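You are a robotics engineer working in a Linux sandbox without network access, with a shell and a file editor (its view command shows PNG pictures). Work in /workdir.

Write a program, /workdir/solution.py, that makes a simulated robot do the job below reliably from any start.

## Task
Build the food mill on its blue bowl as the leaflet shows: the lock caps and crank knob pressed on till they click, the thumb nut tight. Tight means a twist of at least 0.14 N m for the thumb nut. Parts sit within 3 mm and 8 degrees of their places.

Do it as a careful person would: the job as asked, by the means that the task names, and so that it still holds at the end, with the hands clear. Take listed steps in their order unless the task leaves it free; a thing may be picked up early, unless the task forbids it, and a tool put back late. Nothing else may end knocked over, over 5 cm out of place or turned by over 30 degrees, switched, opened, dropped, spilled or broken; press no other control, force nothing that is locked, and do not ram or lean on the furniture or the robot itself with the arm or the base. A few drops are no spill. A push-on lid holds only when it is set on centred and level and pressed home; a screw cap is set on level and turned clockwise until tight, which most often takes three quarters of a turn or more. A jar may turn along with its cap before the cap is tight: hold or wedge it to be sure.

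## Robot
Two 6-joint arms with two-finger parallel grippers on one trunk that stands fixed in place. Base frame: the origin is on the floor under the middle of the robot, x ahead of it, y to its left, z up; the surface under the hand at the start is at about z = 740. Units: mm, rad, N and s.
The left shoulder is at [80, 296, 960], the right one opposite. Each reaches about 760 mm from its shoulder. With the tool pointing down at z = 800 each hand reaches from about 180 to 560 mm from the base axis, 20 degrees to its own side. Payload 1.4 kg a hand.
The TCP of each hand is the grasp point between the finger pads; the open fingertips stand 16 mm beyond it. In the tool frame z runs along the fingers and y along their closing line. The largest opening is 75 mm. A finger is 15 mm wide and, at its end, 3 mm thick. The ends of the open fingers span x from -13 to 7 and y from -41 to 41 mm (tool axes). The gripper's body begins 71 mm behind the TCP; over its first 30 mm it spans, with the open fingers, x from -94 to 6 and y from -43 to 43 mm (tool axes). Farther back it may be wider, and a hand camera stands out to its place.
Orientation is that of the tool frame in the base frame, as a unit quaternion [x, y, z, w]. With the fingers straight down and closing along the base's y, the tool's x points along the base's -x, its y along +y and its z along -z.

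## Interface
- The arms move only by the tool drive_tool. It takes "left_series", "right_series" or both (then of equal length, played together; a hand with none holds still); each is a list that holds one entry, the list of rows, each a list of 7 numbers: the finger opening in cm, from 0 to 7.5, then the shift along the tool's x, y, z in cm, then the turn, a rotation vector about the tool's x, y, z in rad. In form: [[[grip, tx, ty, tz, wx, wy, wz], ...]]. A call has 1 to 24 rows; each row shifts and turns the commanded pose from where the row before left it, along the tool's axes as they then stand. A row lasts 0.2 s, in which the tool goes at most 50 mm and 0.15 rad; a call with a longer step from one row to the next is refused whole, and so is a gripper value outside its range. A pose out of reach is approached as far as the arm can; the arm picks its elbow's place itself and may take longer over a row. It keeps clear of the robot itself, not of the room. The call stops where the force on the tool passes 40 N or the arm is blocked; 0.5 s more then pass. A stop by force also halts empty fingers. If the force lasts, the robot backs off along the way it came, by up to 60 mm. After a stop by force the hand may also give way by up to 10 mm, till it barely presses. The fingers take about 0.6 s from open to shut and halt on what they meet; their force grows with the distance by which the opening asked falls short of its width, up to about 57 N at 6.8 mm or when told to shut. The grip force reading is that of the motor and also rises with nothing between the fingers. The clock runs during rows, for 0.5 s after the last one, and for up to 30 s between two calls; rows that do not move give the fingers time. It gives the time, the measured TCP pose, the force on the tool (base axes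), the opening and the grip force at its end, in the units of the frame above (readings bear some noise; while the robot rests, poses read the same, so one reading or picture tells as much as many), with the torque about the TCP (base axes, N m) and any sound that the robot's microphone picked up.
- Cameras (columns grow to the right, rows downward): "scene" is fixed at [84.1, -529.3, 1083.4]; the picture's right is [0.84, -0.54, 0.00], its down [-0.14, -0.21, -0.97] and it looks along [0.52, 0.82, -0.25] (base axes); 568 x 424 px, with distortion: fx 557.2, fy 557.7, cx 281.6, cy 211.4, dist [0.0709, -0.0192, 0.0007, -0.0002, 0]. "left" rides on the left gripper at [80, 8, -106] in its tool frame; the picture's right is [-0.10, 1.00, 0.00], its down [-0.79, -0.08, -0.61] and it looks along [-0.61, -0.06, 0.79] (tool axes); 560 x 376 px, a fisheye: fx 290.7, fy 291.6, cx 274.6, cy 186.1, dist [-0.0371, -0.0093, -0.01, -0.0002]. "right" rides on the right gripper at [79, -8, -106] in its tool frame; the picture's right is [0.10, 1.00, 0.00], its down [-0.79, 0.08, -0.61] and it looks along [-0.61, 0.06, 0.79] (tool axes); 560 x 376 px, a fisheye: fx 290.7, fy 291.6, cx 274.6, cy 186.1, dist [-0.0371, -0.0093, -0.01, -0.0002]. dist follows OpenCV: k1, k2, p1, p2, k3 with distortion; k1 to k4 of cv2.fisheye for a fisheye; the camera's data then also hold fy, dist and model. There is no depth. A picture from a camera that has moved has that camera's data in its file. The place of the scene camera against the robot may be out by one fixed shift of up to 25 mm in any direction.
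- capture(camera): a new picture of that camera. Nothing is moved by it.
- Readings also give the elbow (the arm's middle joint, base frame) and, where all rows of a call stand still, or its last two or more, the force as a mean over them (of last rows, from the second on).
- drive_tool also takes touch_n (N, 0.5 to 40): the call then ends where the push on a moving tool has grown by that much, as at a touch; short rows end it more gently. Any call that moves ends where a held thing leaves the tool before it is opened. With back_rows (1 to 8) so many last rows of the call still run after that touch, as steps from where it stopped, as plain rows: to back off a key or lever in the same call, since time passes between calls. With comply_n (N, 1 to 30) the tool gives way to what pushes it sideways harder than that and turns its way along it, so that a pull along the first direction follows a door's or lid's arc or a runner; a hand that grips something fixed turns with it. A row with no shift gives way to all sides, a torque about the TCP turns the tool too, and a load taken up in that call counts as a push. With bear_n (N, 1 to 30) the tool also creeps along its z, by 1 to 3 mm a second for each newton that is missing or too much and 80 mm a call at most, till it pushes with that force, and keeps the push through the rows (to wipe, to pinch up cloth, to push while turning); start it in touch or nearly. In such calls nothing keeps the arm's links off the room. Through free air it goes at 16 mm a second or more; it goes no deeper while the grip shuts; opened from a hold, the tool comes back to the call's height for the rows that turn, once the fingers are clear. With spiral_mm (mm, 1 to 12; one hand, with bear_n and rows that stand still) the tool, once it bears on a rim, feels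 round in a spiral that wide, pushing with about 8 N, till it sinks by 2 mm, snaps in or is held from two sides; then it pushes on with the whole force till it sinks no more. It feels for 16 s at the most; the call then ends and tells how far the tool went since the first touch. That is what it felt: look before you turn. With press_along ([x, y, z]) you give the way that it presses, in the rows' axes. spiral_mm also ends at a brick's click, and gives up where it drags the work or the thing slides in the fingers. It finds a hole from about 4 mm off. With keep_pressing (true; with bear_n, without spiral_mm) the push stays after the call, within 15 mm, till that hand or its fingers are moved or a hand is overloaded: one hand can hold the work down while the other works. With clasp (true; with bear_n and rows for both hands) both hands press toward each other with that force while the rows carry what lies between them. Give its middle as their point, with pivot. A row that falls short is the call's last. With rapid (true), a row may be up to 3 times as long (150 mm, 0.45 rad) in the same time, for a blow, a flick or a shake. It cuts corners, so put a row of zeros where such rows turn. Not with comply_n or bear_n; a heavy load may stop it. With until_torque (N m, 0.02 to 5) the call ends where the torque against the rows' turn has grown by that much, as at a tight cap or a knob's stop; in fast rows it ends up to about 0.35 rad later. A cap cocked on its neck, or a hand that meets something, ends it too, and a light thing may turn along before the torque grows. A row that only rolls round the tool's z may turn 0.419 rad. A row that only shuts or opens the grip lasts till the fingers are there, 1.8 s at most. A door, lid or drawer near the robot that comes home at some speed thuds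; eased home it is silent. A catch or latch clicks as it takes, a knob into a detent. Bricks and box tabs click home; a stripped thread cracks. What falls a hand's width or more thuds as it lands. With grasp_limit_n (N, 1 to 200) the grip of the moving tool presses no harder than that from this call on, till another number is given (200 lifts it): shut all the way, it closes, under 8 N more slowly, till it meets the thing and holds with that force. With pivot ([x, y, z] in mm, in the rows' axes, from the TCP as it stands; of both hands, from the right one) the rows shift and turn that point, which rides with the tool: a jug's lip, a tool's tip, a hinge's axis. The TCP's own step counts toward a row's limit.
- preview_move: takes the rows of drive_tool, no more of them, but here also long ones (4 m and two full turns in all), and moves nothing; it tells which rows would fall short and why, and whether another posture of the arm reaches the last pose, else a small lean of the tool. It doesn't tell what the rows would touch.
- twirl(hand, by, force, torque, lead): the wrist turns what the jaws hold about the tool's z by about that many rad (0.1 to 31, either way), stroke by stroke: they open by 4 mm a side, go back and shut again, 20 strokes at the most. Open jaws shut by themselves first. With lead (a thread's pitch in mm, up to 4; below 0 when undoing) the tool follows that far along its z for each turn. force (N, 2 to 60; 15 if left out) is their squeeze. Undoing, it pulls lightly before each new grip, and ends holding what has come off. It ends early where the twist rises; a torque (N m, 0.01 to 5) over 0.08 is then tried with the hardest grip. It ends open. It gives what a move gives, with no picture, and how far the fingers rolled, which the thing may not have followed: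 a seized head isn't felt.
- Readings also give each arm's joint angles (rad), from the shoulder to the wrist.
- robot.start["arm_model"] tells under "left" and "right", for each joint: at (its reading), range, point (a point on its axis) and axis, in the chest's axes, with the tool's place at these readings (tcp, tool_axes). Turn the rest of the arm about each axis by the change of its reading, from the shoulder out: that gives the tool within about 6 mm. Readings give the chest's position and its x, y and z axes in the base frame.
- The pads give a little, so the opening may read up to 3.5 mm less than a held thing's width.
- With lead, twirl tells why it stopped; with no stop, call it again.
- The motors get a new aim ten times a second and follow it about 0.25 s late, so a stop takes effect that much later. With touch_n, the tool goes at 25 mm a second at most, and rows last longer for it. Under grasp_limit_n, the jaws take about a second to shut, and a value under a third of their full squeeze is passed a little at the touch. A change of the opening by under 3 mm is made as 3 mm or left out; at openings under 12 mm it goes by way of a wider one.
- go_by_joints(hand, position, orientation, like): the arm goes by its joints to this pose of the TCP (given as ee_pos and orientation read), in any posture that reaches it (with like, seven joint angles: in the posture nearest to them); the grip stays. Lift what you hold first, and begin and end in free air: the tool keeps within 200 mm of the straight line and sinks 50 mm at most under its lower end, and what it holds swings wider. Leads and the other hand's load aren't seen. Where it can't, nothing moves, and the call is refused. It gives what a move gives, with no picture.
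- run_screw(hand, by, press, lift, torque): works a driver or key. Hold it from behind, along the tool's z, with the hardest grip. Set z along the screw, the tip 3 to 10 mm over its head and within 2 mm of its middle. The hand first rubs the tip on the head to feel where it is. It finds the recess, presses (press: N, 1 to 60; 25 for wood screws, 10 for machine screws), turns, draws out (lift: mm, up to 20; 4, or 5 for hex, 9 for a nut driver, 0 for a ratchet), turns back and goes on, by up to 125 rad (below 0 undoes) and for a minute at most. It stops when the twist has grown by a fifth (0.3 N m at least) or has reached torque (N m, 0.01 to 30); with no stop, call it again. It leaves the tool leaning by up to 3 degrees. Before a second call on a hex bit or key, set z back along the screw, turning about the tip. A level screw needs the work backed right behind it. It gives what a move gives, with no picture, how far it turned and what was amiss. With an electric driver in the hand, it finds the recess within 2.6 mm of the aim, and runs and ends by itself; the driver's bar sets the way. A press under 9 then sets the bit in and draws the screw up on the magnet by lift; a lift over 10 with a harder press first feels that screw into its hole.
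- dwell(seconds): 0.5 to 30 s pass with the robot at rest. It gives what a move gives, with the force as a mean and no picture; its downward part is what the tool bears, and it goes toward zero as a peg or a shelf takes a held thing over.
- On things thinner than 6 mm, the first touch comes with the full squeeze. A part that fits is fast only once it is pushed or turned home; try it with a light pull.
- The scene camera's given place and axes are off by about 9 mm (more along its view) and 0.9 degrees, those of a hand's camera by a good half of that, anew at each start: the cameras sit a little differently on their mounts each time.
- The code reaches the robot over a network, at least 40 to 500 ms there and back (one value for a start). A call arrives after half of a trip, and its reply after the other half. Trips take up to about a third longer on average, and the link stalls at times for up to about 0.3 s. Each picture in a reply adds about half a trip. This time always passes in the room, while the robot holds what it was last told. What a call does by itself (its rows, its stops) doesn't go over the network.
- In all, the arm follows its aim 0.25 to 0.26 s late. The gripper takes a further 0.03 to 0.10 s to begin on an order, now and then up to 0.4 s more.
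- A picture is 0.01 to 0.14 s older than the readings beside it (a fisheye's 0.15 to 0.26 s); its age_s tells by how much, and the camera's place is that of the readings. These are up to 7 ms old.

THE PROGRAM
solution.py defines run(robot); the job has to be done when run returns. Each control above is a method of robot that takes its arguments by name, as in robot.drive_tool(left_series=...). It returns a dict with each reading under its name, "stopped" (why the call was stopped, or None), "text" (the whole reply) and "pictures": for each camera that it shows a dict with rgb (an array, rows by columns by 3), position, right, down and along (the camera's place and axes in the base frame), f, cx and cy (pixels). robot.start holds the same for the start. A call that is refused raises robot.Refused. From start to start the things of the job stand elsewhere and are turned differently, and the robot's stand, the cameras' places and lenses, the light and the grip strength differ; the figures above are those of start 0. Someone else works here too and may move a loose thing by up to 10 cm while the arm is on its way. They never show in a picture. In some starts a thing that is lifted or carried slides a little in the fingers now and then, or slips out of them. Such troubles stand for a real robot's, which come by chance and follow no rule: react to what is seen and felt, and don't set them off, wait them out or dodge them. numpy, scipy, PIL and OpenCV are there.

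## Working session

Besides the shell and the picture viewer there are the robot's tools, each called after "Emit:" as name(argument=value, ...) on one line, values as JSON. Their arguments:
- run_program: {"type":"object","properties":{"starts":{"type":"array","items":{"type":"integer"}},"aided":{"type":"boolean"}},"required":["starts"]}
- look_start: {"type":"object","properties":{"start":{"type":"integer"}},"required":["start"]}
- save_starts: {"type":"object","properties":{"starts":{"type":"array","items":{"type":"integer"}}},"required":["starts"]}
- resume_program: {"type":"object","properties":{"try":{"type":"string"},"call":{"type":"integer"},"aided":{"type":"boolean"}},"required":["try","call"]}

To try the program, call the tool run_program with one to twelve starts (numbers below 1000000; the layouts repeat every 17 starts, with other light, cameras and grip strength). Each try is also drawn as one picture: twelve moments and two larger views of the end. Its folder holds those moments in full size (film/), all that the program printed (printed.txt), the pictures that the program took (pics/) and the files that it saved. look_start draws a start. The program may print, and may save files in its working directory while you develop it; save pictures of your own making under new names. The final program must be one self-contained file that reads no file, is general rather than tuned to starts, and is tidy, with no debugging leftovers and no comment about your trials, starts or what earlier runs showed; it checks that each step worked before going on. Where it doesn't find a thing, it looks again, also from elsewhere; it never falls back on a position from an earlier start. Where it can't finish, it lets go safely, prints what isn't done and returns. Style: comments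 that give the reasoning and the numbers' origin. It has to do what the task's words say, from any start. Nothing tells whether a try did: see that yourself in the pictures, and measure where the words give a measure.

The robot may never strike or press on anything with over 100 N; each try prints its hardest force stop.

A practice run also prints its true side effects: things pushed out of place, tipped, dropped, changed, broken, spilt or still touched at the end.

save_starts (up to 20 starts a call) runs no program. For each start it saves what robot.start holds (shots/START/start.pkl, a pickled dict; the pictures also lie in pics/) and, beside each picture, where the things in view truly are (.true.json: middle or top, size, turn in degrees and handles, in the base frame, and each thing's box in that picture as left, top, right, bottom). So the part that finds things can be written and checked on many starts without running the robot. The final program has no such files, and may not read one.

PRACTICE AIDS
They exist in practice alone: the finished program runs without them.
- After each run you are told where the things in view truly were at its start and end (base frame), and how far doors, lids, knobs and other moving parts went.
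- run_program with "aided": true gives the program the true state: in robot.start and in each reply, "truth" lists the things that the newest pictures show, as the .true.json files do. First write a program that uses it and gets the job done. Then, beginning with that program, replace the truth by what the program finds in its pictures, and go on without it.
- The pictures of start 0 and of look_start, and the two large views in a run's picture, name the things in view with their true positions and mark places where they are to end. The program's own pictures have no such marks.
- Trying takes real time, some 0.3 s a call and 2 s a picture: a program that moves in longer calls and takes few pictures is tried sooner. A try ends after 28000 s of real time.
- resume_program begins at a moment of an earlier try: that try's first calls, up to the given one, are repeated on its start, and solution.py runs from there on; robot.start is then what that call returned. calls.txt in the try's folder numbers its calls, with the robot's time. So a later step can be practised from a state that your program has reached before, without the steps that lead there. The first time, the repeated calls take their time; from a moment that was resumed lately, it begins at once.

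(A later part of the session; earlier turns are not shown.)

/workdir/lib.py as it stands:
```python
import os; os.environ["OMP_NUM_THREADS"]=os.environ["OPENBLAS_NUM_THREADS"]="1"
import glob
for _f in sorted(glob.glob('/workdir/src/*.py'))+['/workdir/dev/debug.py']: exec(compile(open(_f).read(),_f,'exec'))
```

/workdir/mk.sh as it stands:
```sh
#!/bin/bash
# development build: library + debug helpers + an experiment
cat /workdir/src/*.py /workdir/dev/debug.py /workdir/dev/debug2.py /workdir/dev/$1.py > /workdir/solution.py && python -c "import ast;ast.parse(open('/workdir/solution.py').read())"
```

```bash
cd /workdir && cat src/j_carry.py
```

```text
# ----------------------------------------------------------------------------------------------
# Taking a part up and putting it down.
# ----------------------------------------------------------------------------------------------

ROUND = [i * 15 * DEG for i in range(24)]
# The turns about its axis that leave a part the same for the fingers.
TURNS = {'hopper': [0, math.pi], 'bridge': [0, math.pi], 'crank': [0]}
# Width between the fingers, height of the fingertips over the foot, and top of the gripped wall.
PINCH = {'disc': (11, 11, 28), 'rotor': (11, 52, 77), 'spring': (15, 7, 20), 'collar': (22, 2, 10),
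         'bridge': (22, 2, 10), 'cap': (16.5, 5, 16.5), 'crank': (22.5, 2, 10), 'nut': (26.5, 11, 21.5),
         'knob': (22, 14, 31.5)}
# Fallen over, a part is gripped across its axis at this height, or by its faces, so far apart.
WAIST = {'spring': 11, 'collar': 5.5, 'cap': 9.5, 'nut': 17.5, 'knob': 18.8}
FACES = {'collar': 10, 'bridge': 10, 'crank': 10, 'cap': 16.4, 'knob': 31.3}
PADS = shift(z=10)                  # the middle of a pinch, in the tool's frame
HARDEST = 200                       # as a limit of the grip's force, this lifts it
AWKWARD = 22                        # beyond this strain, a part is first moved to a better place


class Hold:
    """A way to hold a part: the tool's pose in the part's frame."""

    def __init__(self, tool, width, cost, slant=np.zeros(3)):
        self.tool, self.width, self.cost = tool, width, cost
        self.slant = slant          # sideways part of the way in, for each mm of its height

    def turned(self, turn):
        R = rot_z(turn)
        return Hold(frame(R) @ self.tool, self.width, self.cost, R @ self.slant)

    def at(self, pose, back=0.0):
        """The tool's pose for a part's pose, drawn back along the way in."""
        return raised(pose @ shift(*self.slant * back) @ self.tool, back)


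def pinch(pitch, tips, top):
    """The tool's pose for gripping an upright wall on the z axis. The fingers' lowest corner is
    at the height 'tips', and the middle of the pads meets the middle of the wall they cover."""
    R = aimed(0, pitch)
    z = tips - min((R @ (x, 0, 16))[2] for x in (FINGER_FRONT, FINGER_SECTIONS[0][1]))
    covered = min(top - tips, 24)
    pad = R @ (-0.15 * covered, 0, 16 - covered / 2)
    return frame(R, (-pad[0], 0, z))


def fallen_holds(name, pose):
    """Gripped across its axis with the tool leaned back, a part stands up as the tool leans forward."""
    rest, grips = resting(name, *attitude(pose)), []
    if name in WAIST:
        x, y, z = apply(rest, WAIST[name] * UP)
        tips = max(2, z - 9)
        grips += [(frame(rot_z(a), (x, y, 0)), tips, 2 * z - tips, PINCH[name][0], 0) for a in (0, math.pi)]
    if name in FACES and abs(pose[2, 2]) < 0.2:
        x, y, z = apply(rest, FACES[name] / 2 * UP)
        grips += [(frame(rot_z(a * DEG), (x, y, 0)), z - 2, 2 * z, FACES[name], 3) for a in (90, -90)]
    return [Hold(inv(rest) @ at @ pinch(pitch * DEG, tips, top), width, extra + cost)
            for at, tips, top, width, extra in grips
            for pitch, cost in ((-30, 0), (-22, 1), (-14, 2), (0, 3), (12, 2), (22, 1), (35, 2), (45, 3))]


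def ready(name, pose):
    """Whether a part can go to the mill from this pose. Only the knob has room there for a level hand."""
    return name == 'knob' or not fallen(pose)


def righted(name, pose):
    """The tilted pose at which a fallen part is let go, to drop onto its foot. The tool can't lean
    through the whole right angle at table height; the flat parts tip back from up to 63 degrees."""
    return landed(name, pose, (15 if name in WAIST else 48) * DEG)


def holds_for(name, pose):
    if fallen(pose):
        return fallen_holds(name, pose)
    # Leaned by 22 degrees, a finger is symmetric about the vertical and needs the least room.
    pitches = [(p * DEG, abs(p - 22) / 8) for p in (22, 28, 14, 34, 40, 45, 50, 0)]
    if name == 'hopper':
        # By the wall, which leans out by 21 degrees and is 57 mm from the axis 14 mm under the rim.
        found = []
        for bearing, side, (pitch, cost) in itertools.product(range(45, 136, 15), (1, -1), pitches[:4]):
            wall = frame(rot_z((bearing - 90 * side) * DEG)) @ frame(rot_x(-side * 21 * DEG), (0, side * 55.7, 55))
            found.append(Hold(wall @ pinch(pitch, -12, 14), 3.5, cost + abs(bearing - 90) / 45,
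                              wall[:3, 2] / wall[2, 2] - UP))
        return found
    width, tips, top = PINCH[name]
    bearings = (0, 20, -20, 180, 160, 200) if name == 'crank' else (0,)
    found = [Hold(frame(rot_z(b * DEG)) @ pinch(pitch, tips, top), width, cost + abs(wrap(b, 180)) / 20)
             for pitch, cost in pitches for b in bearings]
    if name == 'crank':
        # Where there is no room at its hub, it is first moved by its pin.
        found += [Hold(frame(rot_z(b), (PIN_X, 0, 0)) @ pinch(pitch, 11, 26), 8, AWKWARD + cost)
                  for pitch, cost in pitches[:5] for b in ROUND[::2]]
    return found


class Porter:
    """Plans holds and carries them out."""

    def __init__(self, cell, finder):
        self.cell, self.belief, self.finder = cell, cell.belief, finder
        self.shunned = []           # tool poses at which a grasp has failed

    # ---- planning

    def strain(self, hand, hold, pose, obstacles, spare, back):
        """How awkward it is to hold a part at that pose with the fingers 'spare' mm open, and to
        come or go by 'back' mm; endless if it can't be done."""
        T = hold.at(pose)
        q = hand.reach(T)
        if q is None:
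            return FREE
        room = min(hand.chain.room(q), hand.chain.room(hand.reach(hold.at(pose, back), q)))
        if room < 0:
            return FREE
        wrist = hand.chain.wrist(q)
        gap = min(self.cell.clearance(hold.at(pose, b), wrist, hold.width + spare, obstacles, enough=12, table=False)
                  for b in (0, 12, 30))
        sunk = max(0, TABLE - apply(T, gripper_cloud(hold.width))[:, 2].min())
        if gap < 1.5 or sunk > 4:
            return FREE
        failures = sum(norm(twist_of(inv(S) @ T) / spreads(12, 12)) < 1 for S in self.shunned)
        # Within 120 mm of each other, one wrist meets the other hand's camera.
        crowding = max(0, 250 - norm((T - self.cell.other(hand).pose)[:2, 3])) / 4
        return (0.5 * (12 - gap) + 0.4 * max(0, 12 - room / DEG) + 5 * max(0, 1 - q[2])
                + abs(q[5]) + abs(q[4] - math.pi / 2) + 6 * failures + crowding + sunk)

    def options(self, hand, hold, name, poses, obstacles, spare, back):
        """Over the poses and the part's turns, easiest first: (strain, turned hold, pose)."""
        found = []
        for pose, turn in itertools.product(poses, [0] if slanted(poses[0]) else TURNS.get(name, ROUND)):
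            option = hold.turned(turn)
            T = option.at(pose)
            aside = abs(wrap(yaw_of(T @ frame(rot_z(math.pi / 2))) - math.pi / 2 - hand.heading_to(T[:3, 3])))
            found.append((aside, option, pose))
        weighed = []
        for aside, option, pose in sorted(found, key=lambda f: f[0]):
            if aside < min([110 * DEG] + [w[0] + 0.5 for w in weighed]):
                # At the mill, a hand that comes from aside spoils the other camera's view.
                cost = max(0, aside / DEG - 40) / 2 * (pose[2, 3] > TABLE + 20)
                weighed.append((cost + self.strain(hand, option, pose, obstacles, spare, back), option, pose))
        return sorted((w for w in weighed if w[0] < FREE), key=lambda w: w[0])

    def plan(self, hand, part, goals, rise, start=None):
        """The easiest way from the part's pose, or from a supposed one, to one of the goals:
        (cost, hold at the start, the part's pose at the goal for that same hold)."""
        pose = part.pose if start is None else start
        others = self.cell.obstacles(part)
        best = FREE, None, None
        for hold in sorted(holds_for(part.name, pose), key=lambda h: h.cost):
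            takings = hold.cost < best[0] and self.options(
                hand, hold, part.name, [pose], others + [(part.shape, inv(pose))], 20, 45)
            givings = takings and self.options(hand, hold, part.name, goals, others, 8, rise)
            for there, taken, _ in takings if givings else []:
                here, given, goal = givings[0]
                cost = hold.cost + there + here
                # Only the robot knows where its own body and other arm are in the way.
                if cost < best[0] and (start is not None or hand.allowed([hand.reach(taken.at(pose, b)) for b in (45, 0)])):
                    best = cost, taken, given.at(goal) @ inv(taken.tool)
        return best

    def free_poses(self, part, rest):
        """For each place that both arms reach, the best first: the poses in which the part can
        rest there with room for the fingers."""
        others = self.cell.obstacles(part)

        def room(X):
            return min(shape.clearance(apply(into, X), 90) for shape, into in others)

        spots = []
        for x, y in itertools.product(range(300, 601, 20), range(-140, 241, 20)):
            gap = room(np.array([(x, y, TABLE + z) for z in (3, 15, 30, 60)], float))
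            if gap > 20 and x > self.cell.front + 25:
                spots.append((math.hypot(x - 390, y - 70) / 30 + max(0, 45 + min(part.shape.spread, 45) - gap) / 4, x, y))
        for _, x, y in sorted(spots):
            poses = [frame(rot_z(a), (x, y, TABLE)) @ rest for a in (ROUND[::2] if part.name in TURNS or slanted(rest) else [0])]
            clouds = [apply(pose, part.shape.cloud) for pose in poses]
            poses = [pose for pose, X in zip(poses, clouds) if self.cell.on_table(X, 15).all() and room(X) > 12]
            if poses:
                yield poses

    # ---- holding

    def close_on(self, hand, part, hold, force):
        cell = self.cell
        self.shunned.append(hold.at(part.pose))
        span = min(hold.width + 24, 75)
        cell.travel(hand, hold.at(part.pose, 45), max(span, 45))
        for back in (14, 1):
            if not surely_there(part, cell.look(hand, [part]).fits[part]):
                raise Setback(f'the {part.name} is not where it was seen')
            hand.grip = span
            hand.line(hold.at(part.pose, back), step=6 + back)
        hand.settle(hold.at(part.pose), (0, 0, 12), within=1.0)
        hand.set_grip(0, grasp_limit_n=force)
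        # The pads give, so the opening reads up to 3.5 mm short of the width.
        if not max(hold.width - 4.5, 1.5) < hand.state.opening < hold.width + 2.5:
            raise Setback(f'the fingers closed to {hand.state.opening} mm on the {part.name}')
        self.shunned.pop()

    def grasp(self, hand, part, hold):
        self.close_on(hand, part, hold, HARDEST)
        part.last_rest = part.pose if part.parent is None else None
        self.belief.attach(part, hand)
        hand.load, hand.hold, hand.held_width = part, hold, hand.state.opening
        # The pads centre the part and square it up; along them it stays where it was.
        self.belief.loosen(part, spreads((0.4, 2, 0.4), (3, 1, 3)), hand.pose @ PADS)
        self.belief.assume(hand, part, inv(hold.tool), spreads((FREE, 0.3, FREE), (1, FREE, 1)), hold.tool @ PADS)
        self.admit_swivel(hand, 6)

    def admit_swivel(self, hand, degrees):
        """Gripped by its round hub or pin, the crank may turn about it."""
        if hand.load.name == 'crank':
            self.belief.loosen(hand.load, spreads(0, (0, 0, degrees)), frame(hand.load.pose[:3, :3], (hand.pose @ PADS)[:3, 3]))

    def pick(self, hand, part, hold, lift=35):
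        self.grasp(hand, part, hold)
        hand.line(raised(hand.pose, lift))
        self.check_load(hand)

    def check_load(self, hand, things=()):
        """Measures how the part lies in the fingers by now, and the things too."""
        part = hand.load
        if hand.emptied():
            raise Setback(f'the {part.name} has slipped out of the fingers')
        self.belief.loosen(part, spreads((0.7, 0.05, 0.7), (0.2, 2, 0.2)), hand.pose @ PADS)
        before = self.belief.snapshot()
        view = self.cell.look(hand, [*things, part])
        # A part that is mostly hidden, deep in the hopper, tells nothing either way.
        if view.fits[part].match < 0.6 and view.fits[part].seen > 0.25:
            first = self.belief.snapshot()
            self.belief.restore(before)
            self.belief.loosen(part, spreads((4, 0.2, 4), (0.5, 10, 0.5)), hand.pose @ PADS)
            self.admit_swivel(hand, 8)
            if self.cell.measure(view, [*things, part])[part].match < view.fits[part].match + 0.05:
                self.belief.restore(first)
                if not view.fits[part].good:
                    raise Setback(f'the {part.name} can\'t be made out in the fingers')
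        return view

    def tool_for(self, hand, pose):
        """The tool's pose that gives the held part this pose."""
        return pose @ inv(hand.load.local)

    def hover(self, hand, pose, within):
        """Brings the held part's foot there."""
        T = self.tool_for(hand, pose)
        hand.line(T, 6)
        hand.settle(T, hand.load.local[:3, 3], within)

    def lower(self, hand, pose):
        """Lowers the held part toward the pose until it bears on something, and gives how high
        over the pose that is. In free air friction changes the force read by up to 3 N."""
        def height():
            return hand.load.pose[2, 3] - pose[2, 3]

        free, planned, level = hand.force[2], hand.straight(self.tool_for(hand, raised(pose, height())))[-1], height()
        while level > -9 and hand.force[2] < free + 4:
            level -= 3
            q = hand.straight(self.tool_for(hand, raised(pose, level)))[-1]
            hand.drive([hand.aim + q - planned + 0.6 * (planned - hand.state.q)], 2)
            planned = q
            if hand.halted or hand.emptied():
                raise Setback(f'lowering the {hand.load.name} was stopped: {hand.halted}')
        return height() + hand.SAG * (hand.force[2] - free)

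    def feel(self, hand, pose):
        """Feels for the hole in a spiral, and gives the height over the pose afterwards. The
        spiral is wide, because the loose shaft leans along by up to 3 mm before anything slides."""
        hand.drive([], 2, bear_n=5, spiral_mm=6, press_along=(-hand.pose[2, :3]).tolist())
        hand.aim = hand.state.q
        return hand.load.pose[2, 3] - pose[2, 3] + 5 * hand.SAG

    def let_go(self, hand, parent, spare, away):
        part = hand.load
        hand.aim = hand.state.q
        self.belief.attach(part, parent)
        hand.load = None
        hand.set_grip(hand.state.opening + spare)
        hand.line(shift(*away) @ hand.pose)

    def set_down(self, hand, pose, blind=False):
        part = hand.load
        self.cell.travel(hand, self.tool_for(hand, raised(pose, 30)))
        if not blind:
            self.check_load(hand)
        self.hover(hand, raised(pose, 6), 1.5)
        self.lower(hand, pose)
        # A part that is let go tilted may lean on a finger, which is then drawn out lengthwise.
        rest = landed(part.name, pose)
        part.astray = tilt_of(pose) > tilt_of(rest) + 5 * DEG
        self.let_go(hand, None, 10 if part.astray else 14, 40 * (-hand.pose[:3, 2] if part.astray else UP))
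        self.finder.lay(part, rest, 3, 5)

    def put_back(self, hand, blind):
        """Puts the held part where it was taken from, or, if that was the mill, on a free place.
        Blind, the part is taken to lie in the fingers as it was grasped."""
        part, hold = hand.load, hand.hold
        self.cell.park(self.cell.other(hand))
        if blind:
            self.belief.put(part, hand, hand.pose @ inv(hold.tool), spreads(3, 5))
        if part.last_rest is not None:
            return self.set_down(hand, part.last_rest, blind)
        for poses in self.free_poses(part, resting(part.name)):
            for _, given, pose in self.options(hand, hold, part.name, poses, self.cell.obstacles(part), 14, 45):
                return self.set_down(hand, given.at(pose) @ inv(hold.tool), blind)
        raise Setback(f'there is no place to put the {part.name} down')

    # ---- fetching

    def locate(self, part):
        """Makes sure where a part is just now, and which way up."""
        there = part.known and not part.astray and self.finder.confirm(self.cell.hand_for(part.middle), part)
        if not there:
            self.finder.search(part)
        if part.name in ('cap', 'knob') and (fallen(part.pose) or not there):
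            self.finder.orient(self.cell.hand_for(part.middle), part)

    def approach(self, part, goals, rise):
        """Gets the part to where the left hand can take it to one of the goals; gives the hold
        and that goal. One that has landed upside down needs three moves at most."""
        cell = self.cell
        for moves in range(4):
            self.locate(part)
            cell.park(cell.right)
            cost, hold, goal = self.plan(cell.left, part, goals, rise) if ready(part.name, part.pose) else (FREE, None, None)
            if cost < AWKWARD or part.parent is not None or moves == 3 or not self.bring_near(part, goals, rise):
                break
        if hold is None:
            raise Setback(f'there is no way to hold the {part.name}')
        return hold, goal

    def onward(self, part, pose, goals, rise):
        """How awkward the left hand's next move would be with the part at that pose."""
        if not ready(part.name, pose):
            middle = apply(pose, part.shape.middle)
            goals, rise = [turning(middle, a) @ righted(part.name, pose) for a in ROUND[::2]], 35
        return self.plan(self.cell.left, part, goals, rise, pose)[0]

    def bring_near(self, part, goals, rise):
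        """Moves the part to where the left hand can go on with it; gives whether there was a way.
        If it can, it stands a fallen part up on the way, or lays one that is upside down on its side."""
        cell = self.cell
        cell.park(cell.left)
        tilt, roll = attitude(part.pose)
        tilts = [min(tilt, 105 * DEG)]
        if not ready(part.name, part.pose) and tilt < 120 * DEG:
            tilts.insert(0, tilt_of(righted(part.name, part.pose)))
        for tilt in tilts:
            for poses in itertools.islice(self.free_poses(part, resting(part.name, tilt, roll)), 10):
                poses = [p for p in poses if self.onward(part, landed(part.name, p), goals, rise) < AWKWARD - 3]
                if poses:
                    _, hold, pose, hand = min(((*self.plan(h, part, poses, 35), h) for h in cell.hands), key=lambda p: p[0])
                    if hold is not None:
                        self.pick(hand, part, hold)
                        self.set_down(hand, pose)
                        return True
        return False
```

```bash
cd /workdir && cat src/k_build.py
```

```text
# ----------------------------------------------------------------------------------------------
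# Building the mill, in the leaflet's order.
# ----------------------------------------------------------------------------------------------

# For each part: what carries it, the height of its foot over that one's, how far above that
# seat it first meets the mill, and how high over the seat it is brought in.
SEATS = {'hopper': ('bowl', 44, 10, 45), 'disc': ('hopper', 3, 10, 90), 'rotor': ('disc', 3, 26, 85),
         'spring': ('rotor', 34, 65, 85), 'collar': ('rotor', 54, 45, 65), 'bridge': ('hopper', 71, 34, 55),
         'cap': ('hopper', 81, 11, 35), 'crank': ('rotor', 77.5, 21, 45), 'nut': ('rotor', 95.5, 4, 35),
         'knob': ('crank', 6, 19.5, 40)}
CLICKING = ('cap', 'knob')          # they stand 2 mm proud until they click, at 8 to 19 N
HEX = 60 * DEG                      # the crank sits on a hexagon of the shaft
ATTEMPTS = 6                        # for each part


class Builder:
    def __init__(self, robot):
        self.cell = Cell(robot)
        self.finder = Finder(self.cell)
        self.porter = Porter(self.cell, self.finder)
        self.belief, self.hand = self.cell.belief, self.cell.left
        self.done = [self.cell.part('bowl')]
        self.shaken = False         # whether a setback may have moved the mill

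    def carrier(self, part):
        return self.cell.part(SEATS[part.name][0])

    def goal(self, part):
        return self.carrier(part).pose @ part.seat

    def seats(self, part):
        """The poses that the part may take, in the frame of what carries it."""
        carrier, height = self.carrier(part).pose, SEATS[part.name][1]
        ahead = self.hand.heading_to(carrier[:3, 3]) - yaw_of(carrier)
        if part.name == 'hopper':
            # With the ears toward the left arm, the fingers later close across the bridge.
            return [frame(rot_z(ahead + a * DEG), height * UP) for a in (0, 15, -15)]
        if part.name == 'cap':
            # The far post first: the camera hangs low over the near one meanwhile.
            first = [p.seat[0, 3] for p in self.done if p.name == 'cap']
            return [shift(-first[0] if first else math.copysign(POST_X, math.cos(ahead)), 0, height)]
        if part.name == 'crank':
            return [frame(rot_z(k * HEX), height * UP) for k in range(6)]
        return [shift(PIN_X * (part.name == 'knob'), 0, height)]

    # ---- keeping track of the mill

    def disturb(self, mm):
        """Admits that a touch may have shifted the mill, and moved what is loose in it."""
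        steady = self.cell.part('bridge') in self.done
        play = {'bowl': ((1, 1, 0), 0), 'hopper': ((0.1, 0.1, 0), (0, 0, 1)), 'disc': ((0.4, 0.4, 0), 0),
                'rotor': (0, (0, 0, 3)) if steady else ((0.5, 0.5, 0), (0.4, 0.4, 3)), 'crank': (0, (0, 0, 3))}
        for part in self.done:
            if part.name in play:
                self.belief.loosen(part, mm * spreads(*play[part.name]))

    def expect_mill(self, *views):
        if not any(fit.good for view in views for part, fit in view.fits.items() if part in self.done):
            raise Setback('the mill is not where it was seen')

    def views_of_mill(self, height, distance):
        """Pictures of the mill from above, from one side after the other."""
        self.cell.park(self.cell.right)
        for pitch, aside in ((5, 0), (25, 25), (20, -25)):
            self.cell.go_see(self.hand, apply(self.cell.part('bowl').pose, height * UP), distance, pitch * DEG, aside * DEG)
            yield self.cell.look(self.hand)

    def find_mill(self):
        """Makes sure where the mill stands and which way its ears point: a knock changes both."""
        cell = self.cell
        bowl, hopper, bridge = map(cell.part, ('bowl', 'hopper', 'bridge'))
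        if hopper not in self.done:
            return self.porter.locate(bowl)
        views = []
        for view in self.views_of_mill(100, 300):
            views.append(view)
            before = self.belief.snapshot()
            for mm in (2, 8, 25):
                self.belief.loosen(bowl, spreads((mm, mm, 0), 0))
                if cell.measure(view, [hopper], 0.5)[hopper].good:
                    break
                self.belief.restore(before)
            if len(views) > 1 and self.finder.find_turn(bridge if bridge in self.done else hopper, views, hopper, math.pi):
                return
        raise Setback('the mill can\'t be made out')

    def find_crank(self):
        """Looks from above how the crank and the rotor stand; gives the angle between their hexagons."""
        rotor, crank = self.cell.part('rotor'), self.cell.part('crank')
        self.disturb(0.7)
        seat = frame(rot_z(round(yaw_of(crank.local) / HEX) * HEX), SEATS['crank'][1] * UP)
        self.belief.put(crank, rotor, rotor.pose @ seat, spreads(0.5, (1, 1.5, 7)))
        views = []
        for view in self.views_of_mill(110, 220):
            views.append(view)
            if len(views) > 1 and self.finder.find_turn(crank, views, rotor):
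                for each in views:
                    self.cell.measure(each, [rotor])
                return wrap(yaw_of(crank.local), HEX)
        raise Setback('the crank is not seen on the mill')

    # ---- putting a part on

    def bring(self, part):
        """Brings the part over its seat, with the other camera watching."""
        cell, porter, hand, carrier = self.cell, self.porter, self.hand, self.carrier(part)
        meets, rise = SEATS[part.name][2:]
        hold, goal = porter.approach(part, [carrier.pose @ seat for seat in self.seats(part)], rise)
        part.seat = inv(carrier.pose) @ goal
        porter.pick(hand, part, hold, 35 if part.parent is None else rise)
        cell.travel(hand, porter.tool_for(hand, raised(self.goal(part), rise)))
        self.disturb(0.5)
        self.expect_mill(porter.check_load(hand, [carrier]))
        hand.bound_for = [porter.tool_for(hand, raised(self.goal(part), z)) for z in (0, rise / 2)]
        cell.go_see(cell.right, apply(self.goal(part), max(meets, rise - 30) * UP), 270 if part.name == 'hopper' else 230, 62 * DEG)
        hand.bound_for = []
        cell.look(cell.right, [carrier, part])

    def look_twice(self, part):
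        """Each camera is unsure along its own line of sight; the two cross at about 60 degrees."""
        carrier = self.carrier(part)
        self.expect_mill(self.porter.check_load(self.hand, [carrier]), self.cell.look(self.cell.right, [carrier, part]))

    def insert(self, part):
        """Lowers the part until it rests on its seat. The bores have about 0.5 mm of play; where
        one catches, the hand feels for it, and failing that lifts the part and measures again."""
        porter, hand = self.porter, self.hand
        level = SEATS[part.name][2] + 3
        # The soft arm tells a height to about 2 mm.
        seated = 6.5 if part.name in CLICKING else 2.5 if part.name == 'nut' else 4.5
        for tries in range(6):
            hand.line(porter.tool_for(hand, raised(self.goal(part), level + 5)), 10)
            for looks in range(4):
                self.look_twice(part)
                goal = self.goal(part)
                if looks and norm((part.pose - goal)[:2, 3]) < 0.45:
                    break
                porter.hover(hand, raised(goal, level), 0.4)
            height = porter.lower(hand, goal)
            if height > seated and (tries or part.name not in ('hopper', 'disc', 'bridge')):
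                height = porter.feel(hand, goal)
                self.disturb(1.0)
                if height < seated:
                    porter.hover(hand, raised(goal, max(height, 1.0)), 1.0)
            if height < -5 and not self.cell.clicked:
                raise Setback(f'the {part.name} has passed beside its seat')
            if height < seated or self.cell.clicked:
                return
            level, hand.aim = height + 3, hand.state.q
            self.disturb(0.5)
        raise Setback(f'the {part.name} catches {height:.0f} mm over its seat')

    def press(self, part, T, point, most):
        """From the tool's pose T, pushes harder and harder with a point of the tool, until the part
        clicks or bears 'most'. The push leans toward the bowl's foot, so that it can't tip the mill."""
        hand = self.hand
        inward = (self.cell.part('bowl').pose - self.goal(part))[:3, 3] * (1, 1, 0)
        direction = unit(unit(inward) * (norm(inward) - 42) / 125 - UP)
        q = hand.straight(T)[-1]
        for asked in range(12, 61, 6):      # about 0.6 of it arrives
            if self.cell.clicked or hand.force[2] > most:
                break
            hand.drive([hand.pushing(q, asked * direction, point)], 3)
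            if hand.halted:
                return
        hand.drive([q], 2)

    def press_top(self, part):
        """Presses with the shut fingertips. Unlike a held part, a free one can't jam askew."""
        cell, hand = self.cell, self.hand
        cell.park(cell.right)
        hold = self.porter.plan(hand, part, [part.pose], 45)[1]
        if hold is None:
            raise Setback(f'there is no way to reach the {part.name}')
        R, corner = hold.at(part.pose)[:3, :3], np.array([FINGER_FRONT - 1.5, 0, 16])

        def touching(height):
            return frame(R, apply(part.pose, (part.shape.height + height) * UP) - R @ corner)

        cell.travel(hand, touching(30), 60)
        for height in (12, 5):
            if not cell.look(hand, [part]).fits[part].good:
                raise Setback(f'the {part.name} is not seen on the mill')
            hand.line(touching(height), 6)
        hand.set_grip(0, grasp_limit_n=15)
        hand.settle(touching(4), corner, 1.0)
        self.press(part, touching(0), corner, 29)
        hand.line(raised(hand.pose, 40))
        if not cell.clicked:
            raise Setback(f'the {part.name} does not click')

    def check_seat(self, part):
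        """Looks whether the part sits. Sideways its bore holds it; its height and lean may be amiss."""
        cell, carrier = self.cell, self.carrier(part)
        # A free crank droops by about 8 degrees until the nut is on.
        droop = 5 if part.name == 'crank' else 0
        highest = 4.5 if part.name in CLICKING else 2.5
        self.disturb(0.7)
        self.belief.loosen(part, spreads(1.5, (1.5, 1.5 + droop, 1.5)))
        self.belief.assume(carrier, part, part.seat, spreads((0.6, 0.6, FREE), FREE))
        seen, height, lean = False, FREE, FREE
        for hand, pitch in ((cell.left, None), (cell.right, None), (cell.left, 5), (cell.left, 30)):
            if pitch is not None:
                if seen and abs(height) < highest and lean < 5 + 2 * droop:
                    break
                self.belief.loosen(part, spreads((0, 0, 2), (2, 2, 0)))
                cell.go_see(hand, part.middle, 200, pitch * DEG)
            seen |= cell.look(hand, [carrier, part]).fits[part].good
            off = inv(part.seat) @ part.local
            height, lean = off[2, 3], tilt_of(off) / DEG
        if not seen:
            raise Setback(f'the {part.name} is not seen on the mill')
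        if abs(height) > highest or lean > 5 + 2 * droop:
            raise Setback(f'the {part.name} sits {height:.1f} mm high and leans by {lean:.0f} degrees')
        self.belief.assume(carrier, part, part.seat, spreads((0.5, 0.5, 0.3), (0.3, FREE if droop else 0.3, FREE)))

    def present_crank(self):
        """The knob comes with the hand nearly level, whose camera would meet the mill if the
        crank's pin stood on the far side. So the shaft is turned on by its nut."""
        crank = self.cell.part('crank')
        for _ in range(3):
            off = wrap(yaw_of(crank.pose) - self.hand.heading_to(crank.pose[:3, 3]) - math.pi)
            if abs(off) < 85 * DEG:
                return
            Screwing(self, self.cell.part('nut')).turn_on((off - 45 * DEG) % (2 * math.pi))
            self.find_crank()

    def centre_crank(self, knob):
        """The hexagon has 10 degrees of play to either side, and the nut drags the crank to the
        end of it. So the crank is turned back to the middle by its knob."""
        hand, rotor = self.hand, self.cell.part('rotor')
        for _ in range(4):
            askew = self.find_crank()
            if abs(askew) < 4 * DEG:
                return
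            hold = self.porter.plan(hand, knob, [knob.pose], 45)[1]
            if hold is None:
                raise Setback('there is no way to hold the knob')
            self.porter.close_on(hand, knob, hold, 15)
            hand.line(turning(rotor.middle, -askew) @ hand.pose, 3)
            hand.set_grip(hand.state.opening + 14)
            hand.line(raised(hand.pose, 45))
        raise Setback(f'the crank stays {askew / DEG:.0f} degrees askew on the shaft')

    def stays(self, part):
        """Whether an earlier attempt has left the part on so far that pulling it off might lift the mill."""
        if part.parent is not self.carrier(part) or part.name not in ('nut', *CLICKING):
            return False
        if self.cell.clicked:
            return True
        self.belief.loosen(part, spreads((0.5, 0.5, 2), 0))
        self.porter.locate(part)
        return part.parent is not None and (part.name == 'nut' or part.local[2, 3] < part.seat[2, 3] + 4.5)

    def mount(self, part):
        """Puts the part on, going on from wherever an earlier attempt has left it."""
        if self.shaken or part.name in ('hopper', 'bridge'):
            self.find_mill()
        if part.name == 'knob' or part.name == 'nut' and self.shaken:
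            self.find_crank()
        part.astray, self.shaken = self.shaken and part.parent is None, False
        if not self.stays(part):
            if part.name == 'knob':
                self.present_crank()
            self.bring(part)
            self.insert(part)
            if part.name in CLICKING:
                self.press(part, self.porter.tool_for(self.hand, self.goal(part)), PADS[:3, 3], 20)
            if part.name != 'nut':
                self.porter.let_go(self.hand, self.carrier(part), 16 if part.name == 'hopper' else 10,
                                   (70 if part.name == 'disc' else 45) * UP)
        if part.name == 'nut':
            return Screwing(self, part).run()
        self.check_seat(part)
        if part.name in CLICKING and not self.cell.clicked:
            self.press_top(part)
        if part.name == 'knob':
            self.centre_crank(part)

    # ---- setbacks

    def withdraw(self, hand, blind):
        """Takes off any push, lifts the hand clear, and puts back on the table what it holds."""
        hand.bound_for = []
        hand.drive([hand.state.q], 1)
        part = hand.load
        if part is not None and (hand.emptied() or self.cell.clicked):
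            hand.load = None
            if part.seat is not None and norm((part.pose - self.goal(part))[:2, 3]) < 6:
                self.belief.put(part, self.carrier(part), self.goal(part), spreads(2, 3))
            else:
                self.finder.lay(part, landed(part.name, part.pose), 20, 20)
        if hand.load is None:
            hand.set_grip(min(hand.state.opening + 12, 75))
        # What is held may still be on the shaft, 65 mm down it at most.
        for rise in (90, 70, 45, 20):
            if hand.pose[2, 3] + rise < 1020 and hand.reach(raised(hand.pose, rise), hand.state.q, 0.2) is not None:
                hand.line(raised(hand.pose, rise), 12)
                break
        if hand.load is not None:
            self.porter.put_back(hand, blind)

    def recover(self):
        """Frees both hands; gives whether they are empty."""
        self.shaken = True
        for hand in self.cell.hands:
            for tries in range(4):
                try:
                    self.withdraw(hand, blind=tries > 1)
                    break
                except Setback as setback:
                    print(f'While clearing the {hand.side} hand: {setback}.')
        return all(hand.load is None for hand in self.cell.hands)

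    def persist(self, step, *arguments):
        """Tries a step until it works; gives whether it did."""
        for _ in range(ATTEMPTS):
            try:
                step(*arguments)
                return True
            except Setback as setback:
                print(f'Setback: {setback}.')
                if not self.recover():
                    break
        return False

    def clear_hands(self):
        for hand in self.cell.hands:
            self.cell.park(hand)

    def build(self):
        if self.persist(self.finder.survey):
            for part in self.cell.parts[1:]:
                self.cell.clicked = False
                if not self.persist(self.mount, part):
                    break
                self.done.append(part)
        self.persist(self.clear_hands)
        missing = [part.name for part in self.cell.parts if part not in self.done]
        print('Not put on: ' + ', '.join(missing) + '.' if missing else 'The food mill is built.')
```

```bash
cd /workdir && cat src/l_screw.py; cat dev/full.py; cat mock2.py
```

```text
# ----------------------------------------------------------------------------------------------
# The thumb nut.
# ----------------------------------------------------------------------------------------------

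NUT_HOME, THREAD = 89.0, 1.0        # the nut's foot over the rotor's when screwed down; the pitch
# N m beyond the friction of a free stroke. The task asks for 0.14; the readings scatter by 0.03.
TIGHT = 0.19
# The rotor turns along unless it is pushed onto the sieve: each N holds about 6.5 N mm there,
# and the robot stops at 40 N.
FIRM = 34


class Screwing:
    """Screws the thumb nut down and tightens it. The mill stands too far off for the tool to
    point straight down, so the leaning tool swings about the shaft, stroke by stroke."""

    def __init__(self, builder, nut):
        self.builder, self.cell, self.belief, self.hand, self.nut = builder, builder.cell, builder.belief, builder.hand, nut
        self.rotor = self.cell.part('rotor')
        if self.hand.load is None:
            builder.porter.grasp(self.hand, nut, builder.porter.approach(nut, [nut.pose], 45)[0])
        self.belief.attach(nut, self.rotor)
        self.hand.load = None
        self.belief.assume(self.rotor, nut, frame(rot_z(yaw_of(nut.local)), nut.local[2, 3] * UP),
                           spreads((0.3, 0.3, FREE), (0.2, 0.2, FREE)))
        self.cell.park(self.cell.right)
        self.heading = self.hand.heading_to(nut.middle)
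        self.angle = wrap(yaw_of(self.hand.pose) + math.pi - self.heading)
        self.hold = inv(frame(rot_z(self.heading + self.angle), nut.pose[:3, 3])) @ self.hand.pose

    def pose(self, angle):
        return frame(rot_z(self.heading + angle), self.nut.pose[:3, 3]) @ self.hold

    def widest(self, side):
        """How far the tool can swing to that side."""
        hand = self.hand
        for limit in np.arange(70, -31, -10) * side * DEG:
            try:
                path = hand.arc(self.pose, self.angle, limit + side * 4 * DEG)
            except Setback:
                continue
            if hand.reach(self.pose(limit + side * 4 * DEG), path[-1], 0.7) is not None and hand.allowed(path):
                return limit
        raise Setback('there is no room to turn the nut')

    def stand_up(self):
        """Leans the open hand as little as a wide swing allows: the soft wrist then gives least
        under a push."""
        self.swing(0.0)
        for pitch in range(14, 47, 4):
            self.hold = pinch(pitch * DEG, *PINCH['nut'][1:])
            poses = self.pose(-55 * DEG), self.pose(55 * DEG), raised(self.pose(0.0), 45)
            if all(self.hand.reach(T, margin=0.7) is not None for T in poses):
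                break
        self.hand.line(self.pose(0.0))

    def stroke(self, to, push, step=FREE, enough=FREE):
        """Turns the held nut while pushing down, until the last three twists are enough.
        Gives the twists read after each step."""
        hand, asked, twists = self.hand, 1.5 * push, []
        start = hand.pose
        q = hand.straight(self.pose(self.angle))[-1]
        for _ in range(4):
            hand.drive([hand.pushing(q, -asked * UP)], 2)
            if push < 10 or hand.force[2] > push - 2 or hand.halted:
                break
            asked += 1.2 * (push - hand.force[2])
        for a in np.linspace(self.angle, to, 2 + int(abs(to - self.angle) / step))[1:]:
            if not hand.halted:
                hand.drive([hand.pushing(q, -asked * UP) for q in hand.arc(self.pose, self.angle, a, min(step / 2, 6 * DEG))])
            if hand.halted or push > 10 and hand.force[2] < push / 3:
                hand.aim = hand.state.q
                raise Setback(f'turning the nut was stopped: {hand.halted or "the push was lost"}')
            self.angle = a
            twists.append(hand.torque[2] + cross((hand.pose[:3, 3] - self.nut.pose[:3, 3]) / 1000, hand.force)[2])
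            if len(twists) > 2 and np.mean(twists[-3:]) > enough:
                break
        hand.drive(hand.straight(self.pose(self.angle)), 2)
        sunk = THREAD * wrap(yaw_of(start) - yaw_of(hand.pose)) / (2 * math.pi)
        self.nut.local = raised(self.nut.local, -min(sunk, self.proud()))
        hand.set_grip(PINCH['nut'][0] + 10)
        return twists

    def proud(self):
        return self.nut.local[2, 3] - NUT_HOME

    def swing(self, angle):
        self.hand.follow(self.hand.arc(self.pose, self.angle, angle))
        self.angle = angle

    def regrip(self, angle, look=True):
        hand = self.hand
        self.swing(angle)
        if look:
            self.measure()
        hand.settle(self.pose(angle), PADS[:3, 3], 1.0, 3)
        hand.set_grip(0, grasp_limit_n=HARDEST)
        if abs(hand.state.opening - PINCH['nut'][0] + 1) > 3:
            raise Setback(f'the fingers closed to {hand.state.opening} mm on the nut')

    def measure(self):
        self.builder.disturb(1.2)
        self.belief.loosen(self.nut, spreads((0.3, 0.3, 0.5), 0))
        return self.cell.look(self.hand, [self.nut]).fits[self.nut].good

    def run_down(self, low, high):
        """Light strokes, till the nut is within a turn of home. Gives the twist read meanwhile."""
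        twists = []
        for count in range(45):
            self.regrip(high, count % 2 == 0)
            twists += self.stroke(low, 6, 25 * DEG if count < 4 else FREE)
            if count > 0 and self.proud() < 0.8:
                return float(np.median(twists))
        raise Setback('the nut does not go down the thread')

    def tighten(self, low, high, friction):
        """Turns on under a firm push until the twist has risen to TIGHT."""
        for _ in range(10):
            self.regrip(high)
            if np.mean(self.stroke(low, FIRM, 6 * DEG, friction + TIGHT)[-3:]) > friction + TIGHT:
                return
        raise Setback('the nut does not get tight')

    def leave(self):
        self.swing(0.0)
        self.measure()
        self.hand.line(raised(self.hand.pose, 45))

    def run(self):
        # A first stroke starts the thread before the nut is let go.
        self.stroke(self.widest(-1), 6)
        self.stand_up()
        swing = self.widest(-1), self.widest(1)
        self.tighten(*swing, self.run_down(*swing))
        self.leave()
        if self.proud() > 2:
            raise Setback(f'the nut is tight {self.proud():.1f} mm short of the crank')

    def turn_on(self, by):
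        """Turns the tight nut, and the shaft with it, clockwise."""
        self.hand.set_grip(PINCH['nut'][0] + 10)
        self.stand_up()
        low, high = self.widest(-1), self.widest(1)
        strokes = math.ceil(by / (high - low))
        for _ in range(strokes):
            self.regrip(by / strokes / 2 + (low + high) / 2)
            self.stroke(self.angle - by / strokes, 6)
        self.leave()


def run(robot):
    Builder(robot).build()
def run(robot):
    global ATTEMPTS
    ATTEMPTS=4
    b=start(robot)
    try: b.build()
    except Exception as e:
        import traceback; traceback.print_exc(file=LOG); print('FAILED',repr(e))
    finally: mark(b,'end'); finish()
# kinematic stand-in from a survey checkpoint: perfect tracking, vision always agrees
from ck import *
import traceback
from scipy.spatial.transform import Rotation as Rot
class Fake:
    class Refused(Exception): pass
    def __init__(s,b):
        s.b=b; s.T={h.side:h.state.read for h in b.cell.hands}; s.q={h.side:h.state.q for h in b.cell.hands}; s.rows=0
        for h in b.cell.hands: h.aim=h.state.q; h.force=np.zeros(3); h.torque=np.zeros(3)
    def preview_move(s,**k): return dict(text='every row')
    def drive_tool(s,**k):
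        out={}
        for h in s.b.cell.hands:
            side=h.side; rows=k.get(side+'_series',[[]])[0]; assert len(rows)<=24; s.rows+=len(rows)
            for r in rows:
                assert 0<=r[0]<=7.5 and norm(r[1:4])<5 and norm(r[4:])<.15,r
                s.T[side]=s.T[side]@pose_of(np.array(r[1:])*(10,10,10,1,1,1)); s.q[side]=h.chain.solve(s.T[side],s.q[side]); assert h.chain.room(s.q[side])>-0.02
                out.update({side+'_opening':r[0]*10 or s.width,side+'_ee_pos':s.T[side][:3,3],side+'_orientation':Rot.from_matrix(s.T[side][:3,:3]).as_quat(),side+'_joint angles':np.insert(s.q[side],2,0),side+'_wrist_force':[0,0,0],side+'_torque':[0,0,0]})
        return dict(out,stopped=None,text='')
class F: good=True; match=1.; seen=1.; X=[]
class V:
    def __init__(s,c): s.fits={p:F for p in c.parts}
Cell.look=lambda self,hand,things=():V(self)
Cell.measure=lambda self,view,things,*a:{t:F for t in things}
Finder.find_turn=lambda *a:True
Finder.orient=lambda s,hand,part:s.cell.go_see(hand,part.middle,210,25*DEG,0.7*wrap(math.atan2(part.pose[1,2],part.pose[0,2])-hand.heading_to(part.middle),math.pi))
def low(s,hand,pose): s.hover(hand,pose,1); return 0.0
Porter.lower=low
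def press(s,part,T,point,most):
    s.cell.clicked=most>25
Builder.press=press
Hand.pushing=lambda s,q,*a:q
_t=Screwing.tighten
Screwing.tighten=lambda s,lo,hi,f:OUT.append('swing %.0f %.0f p%.0f'%(lo/DEG,hi/DEG,math.acos(-s.hold[2,2])/DEG)) or s.regrip(hi) or s.stroke(lo,6)
def rd(s,lo,hi): s.nut.local[2,3]=89; return 0
Screwing.run_down=rd
OUT=[]
_u=Screwing.turn_on
Screwing.turn_on=lambda s,by:(OUT.append("turn %.0f"%(by/DEG)),_u(s,by),s.belief.spin(s.rotor,-by))
Finder.search=lambda s,p,*a:1/0
hook(Porter,'close_on',None,lambda s,h,p,hold,f:(setattr(s.cell.robot,'width',hold.width),OUT.append('%s%s%.0f'%(p.name[:3],'' if h.side=='left' else 'R',math.acos(-hold.at(p.pose)[2,2])/DEG))))
hook(Cell,'take',None,lambda s,h,share,path,*a:share<0.8 and OUT.append('(%s %.2f)'%(h.side[0],share)))
for run in sys.argv[1:]:
    b=load(run,'1_'); b.cell.robot=Fake(b); t0=time.time(); OUT.clear()
    try:
        for p in b.cell.parts[1:]:
            b.cell.clicked=False; b.mount(p); b.done.append(p)
        b.clear_hands()
    except Exception as e: OUT.append('FAILED '+p.name+' '+repr(e)); traceback.print_exc(limit=-4)
    print(run,'L%d'%(int(run.split('start')[1])%17),'%.0fs'%(time.time()-t0),b.cell.robot.rows,*OUT,flush=True)
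```

```bash
cd /workdir && cat ck.py | head -60; grep -n "astray" mock2.py; sed -i 's/^OUT=\[\]$/OUT=[]; Thing.astray=False/' mock2.py; ./mk.sh full; (timeout 550 python mock2.py 037_start58 037_start59 037_start60 037_start61 037_start62 037_start63 > m1.txt 2>&1 &  timeout 550 python mock2.py 037_start64 037_start65 037_start66 037_start67 037_start68 037_start69 > m2.txt 2>&1; wait); cat m1.txt m2.txt | cut -c1-260
```

```text
from lib import *
exec(compile(open('/workdir/dev/debug2.py').read(),'debug2','exec'),globals())
class Dummy:
    class Refused(Exception): pass
    def __init__(s,start): s.start=start
    def preview_move(s,**k): return dict(text='every row')
def load(run,name):
    f=sorted(glob.glob(f'/workdir/runs/{run}/ck_{name}*pkl'))[-1]; d=pickle.load(open(f,'rb')); b=Builder(Dummy(d['start'])); restore(b,d); return b
def goals(b,part): c=b.cell.part(SEATS[part.name][0]); return [c.pose@s for s in b.seats(part)]
_logs={}
def views_of(b,run,a,z):
    """the last picture of each stand between two log entries"""
    if run not in _logs: _logs.clear(); _logs[run]=pickle.load(open(f'/workdir/runs/{run}/log.pkl','rb'))['log']
    L=_logs[run]; c=b.cell; V=[]; keep=b.belief.snapshot()
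    for i in range(max(0,a-30),z):
        n,k,r=L[i]
        if n!='capture':
            for h in c.hands: h.take_in(r)
        elif i>=a and (i+1==z or L[i+1][0]!='capture'):
            c.robot.capture=lambda **kw:r; v=getattr(c,k['camera']).photograph(); v.truth=r.get('truth'); V.append(v)
    b.belief.restore(keep)
    return V
def crop(v,point,mm=25,size=140,fit=None,gamma=.6):
    x=apply(inv(v.hand.camera.pose_at(v.states)),point); u,w=v.pixel(x); s=int(mm/norm(x)*v.focal[0])
    im=cv2.getRectSubPix(v.rgb[:,:,::-1].copy(),(2*s,2*s),(float(u),float(w)))
    im=cv2.resize(np.uint8(255*(im/255)**gamma),(size,size),interpolation=cv2.INTER_CUBIC)
    if fit is not None and len(fit.X):
        for p in v.pixel(apply(fit.pose,fit.X)): cv2.circle(im,tuple(np.int32((((p-(u,w))+s)*size/2/s-.5)*8)),5,(0,255,0),-1,cv2.LINE_AA,3)
    return im
037_start58 L7 35s 2042 hop30 disR22 dis22 rot22 spr22 col22 bri22 cap28 cap22 cra22 nut22 swing -70 70 p14 nut22 turn 165 kno22 kno14
037_start59 L8 36s 2033 hop30 disR22 dis22 (l 0.75) rot34 spr40 col22 bri22 cap34 cap22 cra22 nut22 swing -70 70 p18 kno22 kno30
037_start60 L9 53s 2164 hop30 (r 0.78) disR22 (r 0.80) (r 0.77) dis22 (l 0.72) (r 0.70) rot22 spr34 col22 (r 0.77) briR22 bri14 (l 0.67) cap28 cap22 cra45 nut22 swing -70 70 p14 kno22 kno30
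037_start61 L10 27s 1828 hop30 disR22 dis22 rot40 spr22 col22 (r 0.78) bri28 cap28 cap22 cra22 nut22 swing -70 70 p14 kno30
037_start62 L11 37s 2183 hop30 disR34 dis22 rot40 spr22 col22 briR22 bri22 (l 0.77) cap34 cap22 cra22 nut22 swing -50 50 p18 nut22 turn 165 kno22 kno0
037_start63 L12 25s 1938 hop30 disR34 dis22 rot28 spr22 col22 briR22 bri22 (l 0.78) cap40 cap22 cra34 nut28 swing -50 50 p26 kno22 (l 0.79)
037_start64 L13 24s 1878 hop25 disR34 dis22 rot40 spr22 col22 bri40 cap40 cap22 cra22 nut28 swing -50 50 p30 kno14
037_start65 L14 40s 2141 hop30 disR34 dis22 rot34 spr22 col22 bri34 cap34 capR22 cap22 cra22 nut34 swing -50 50 p18 nut22 turn 120 kno22 kno30
037_start66 L15 34s 1886 hop30 dis28 rot40 spr22 col22 bri34 cap28 cap22 cra22 nut22 swing -70 70 p14 kno12 kno14
037_start67 L16 38s 1830 hop30 dis22 rot34 spr22 col22 bri22 cap28 cap22 cra28 nut45 swing -70 70 p14 kno22 kno30
037_start68 L0 35s 1960 hop30 disR34 dis22 rot22 spr22 col22 bri22 cap28 cap22 cra0 cra22 nut34 swing -70 70 p14 kno30
037_start69 L1 47s 2284 hop30 disR40 dis22 rot40 spr22 col22 briR22 bri40 cap34 cap22 cra22 cra34 nut22 swing -70 70 p18 kno22 kno30
```

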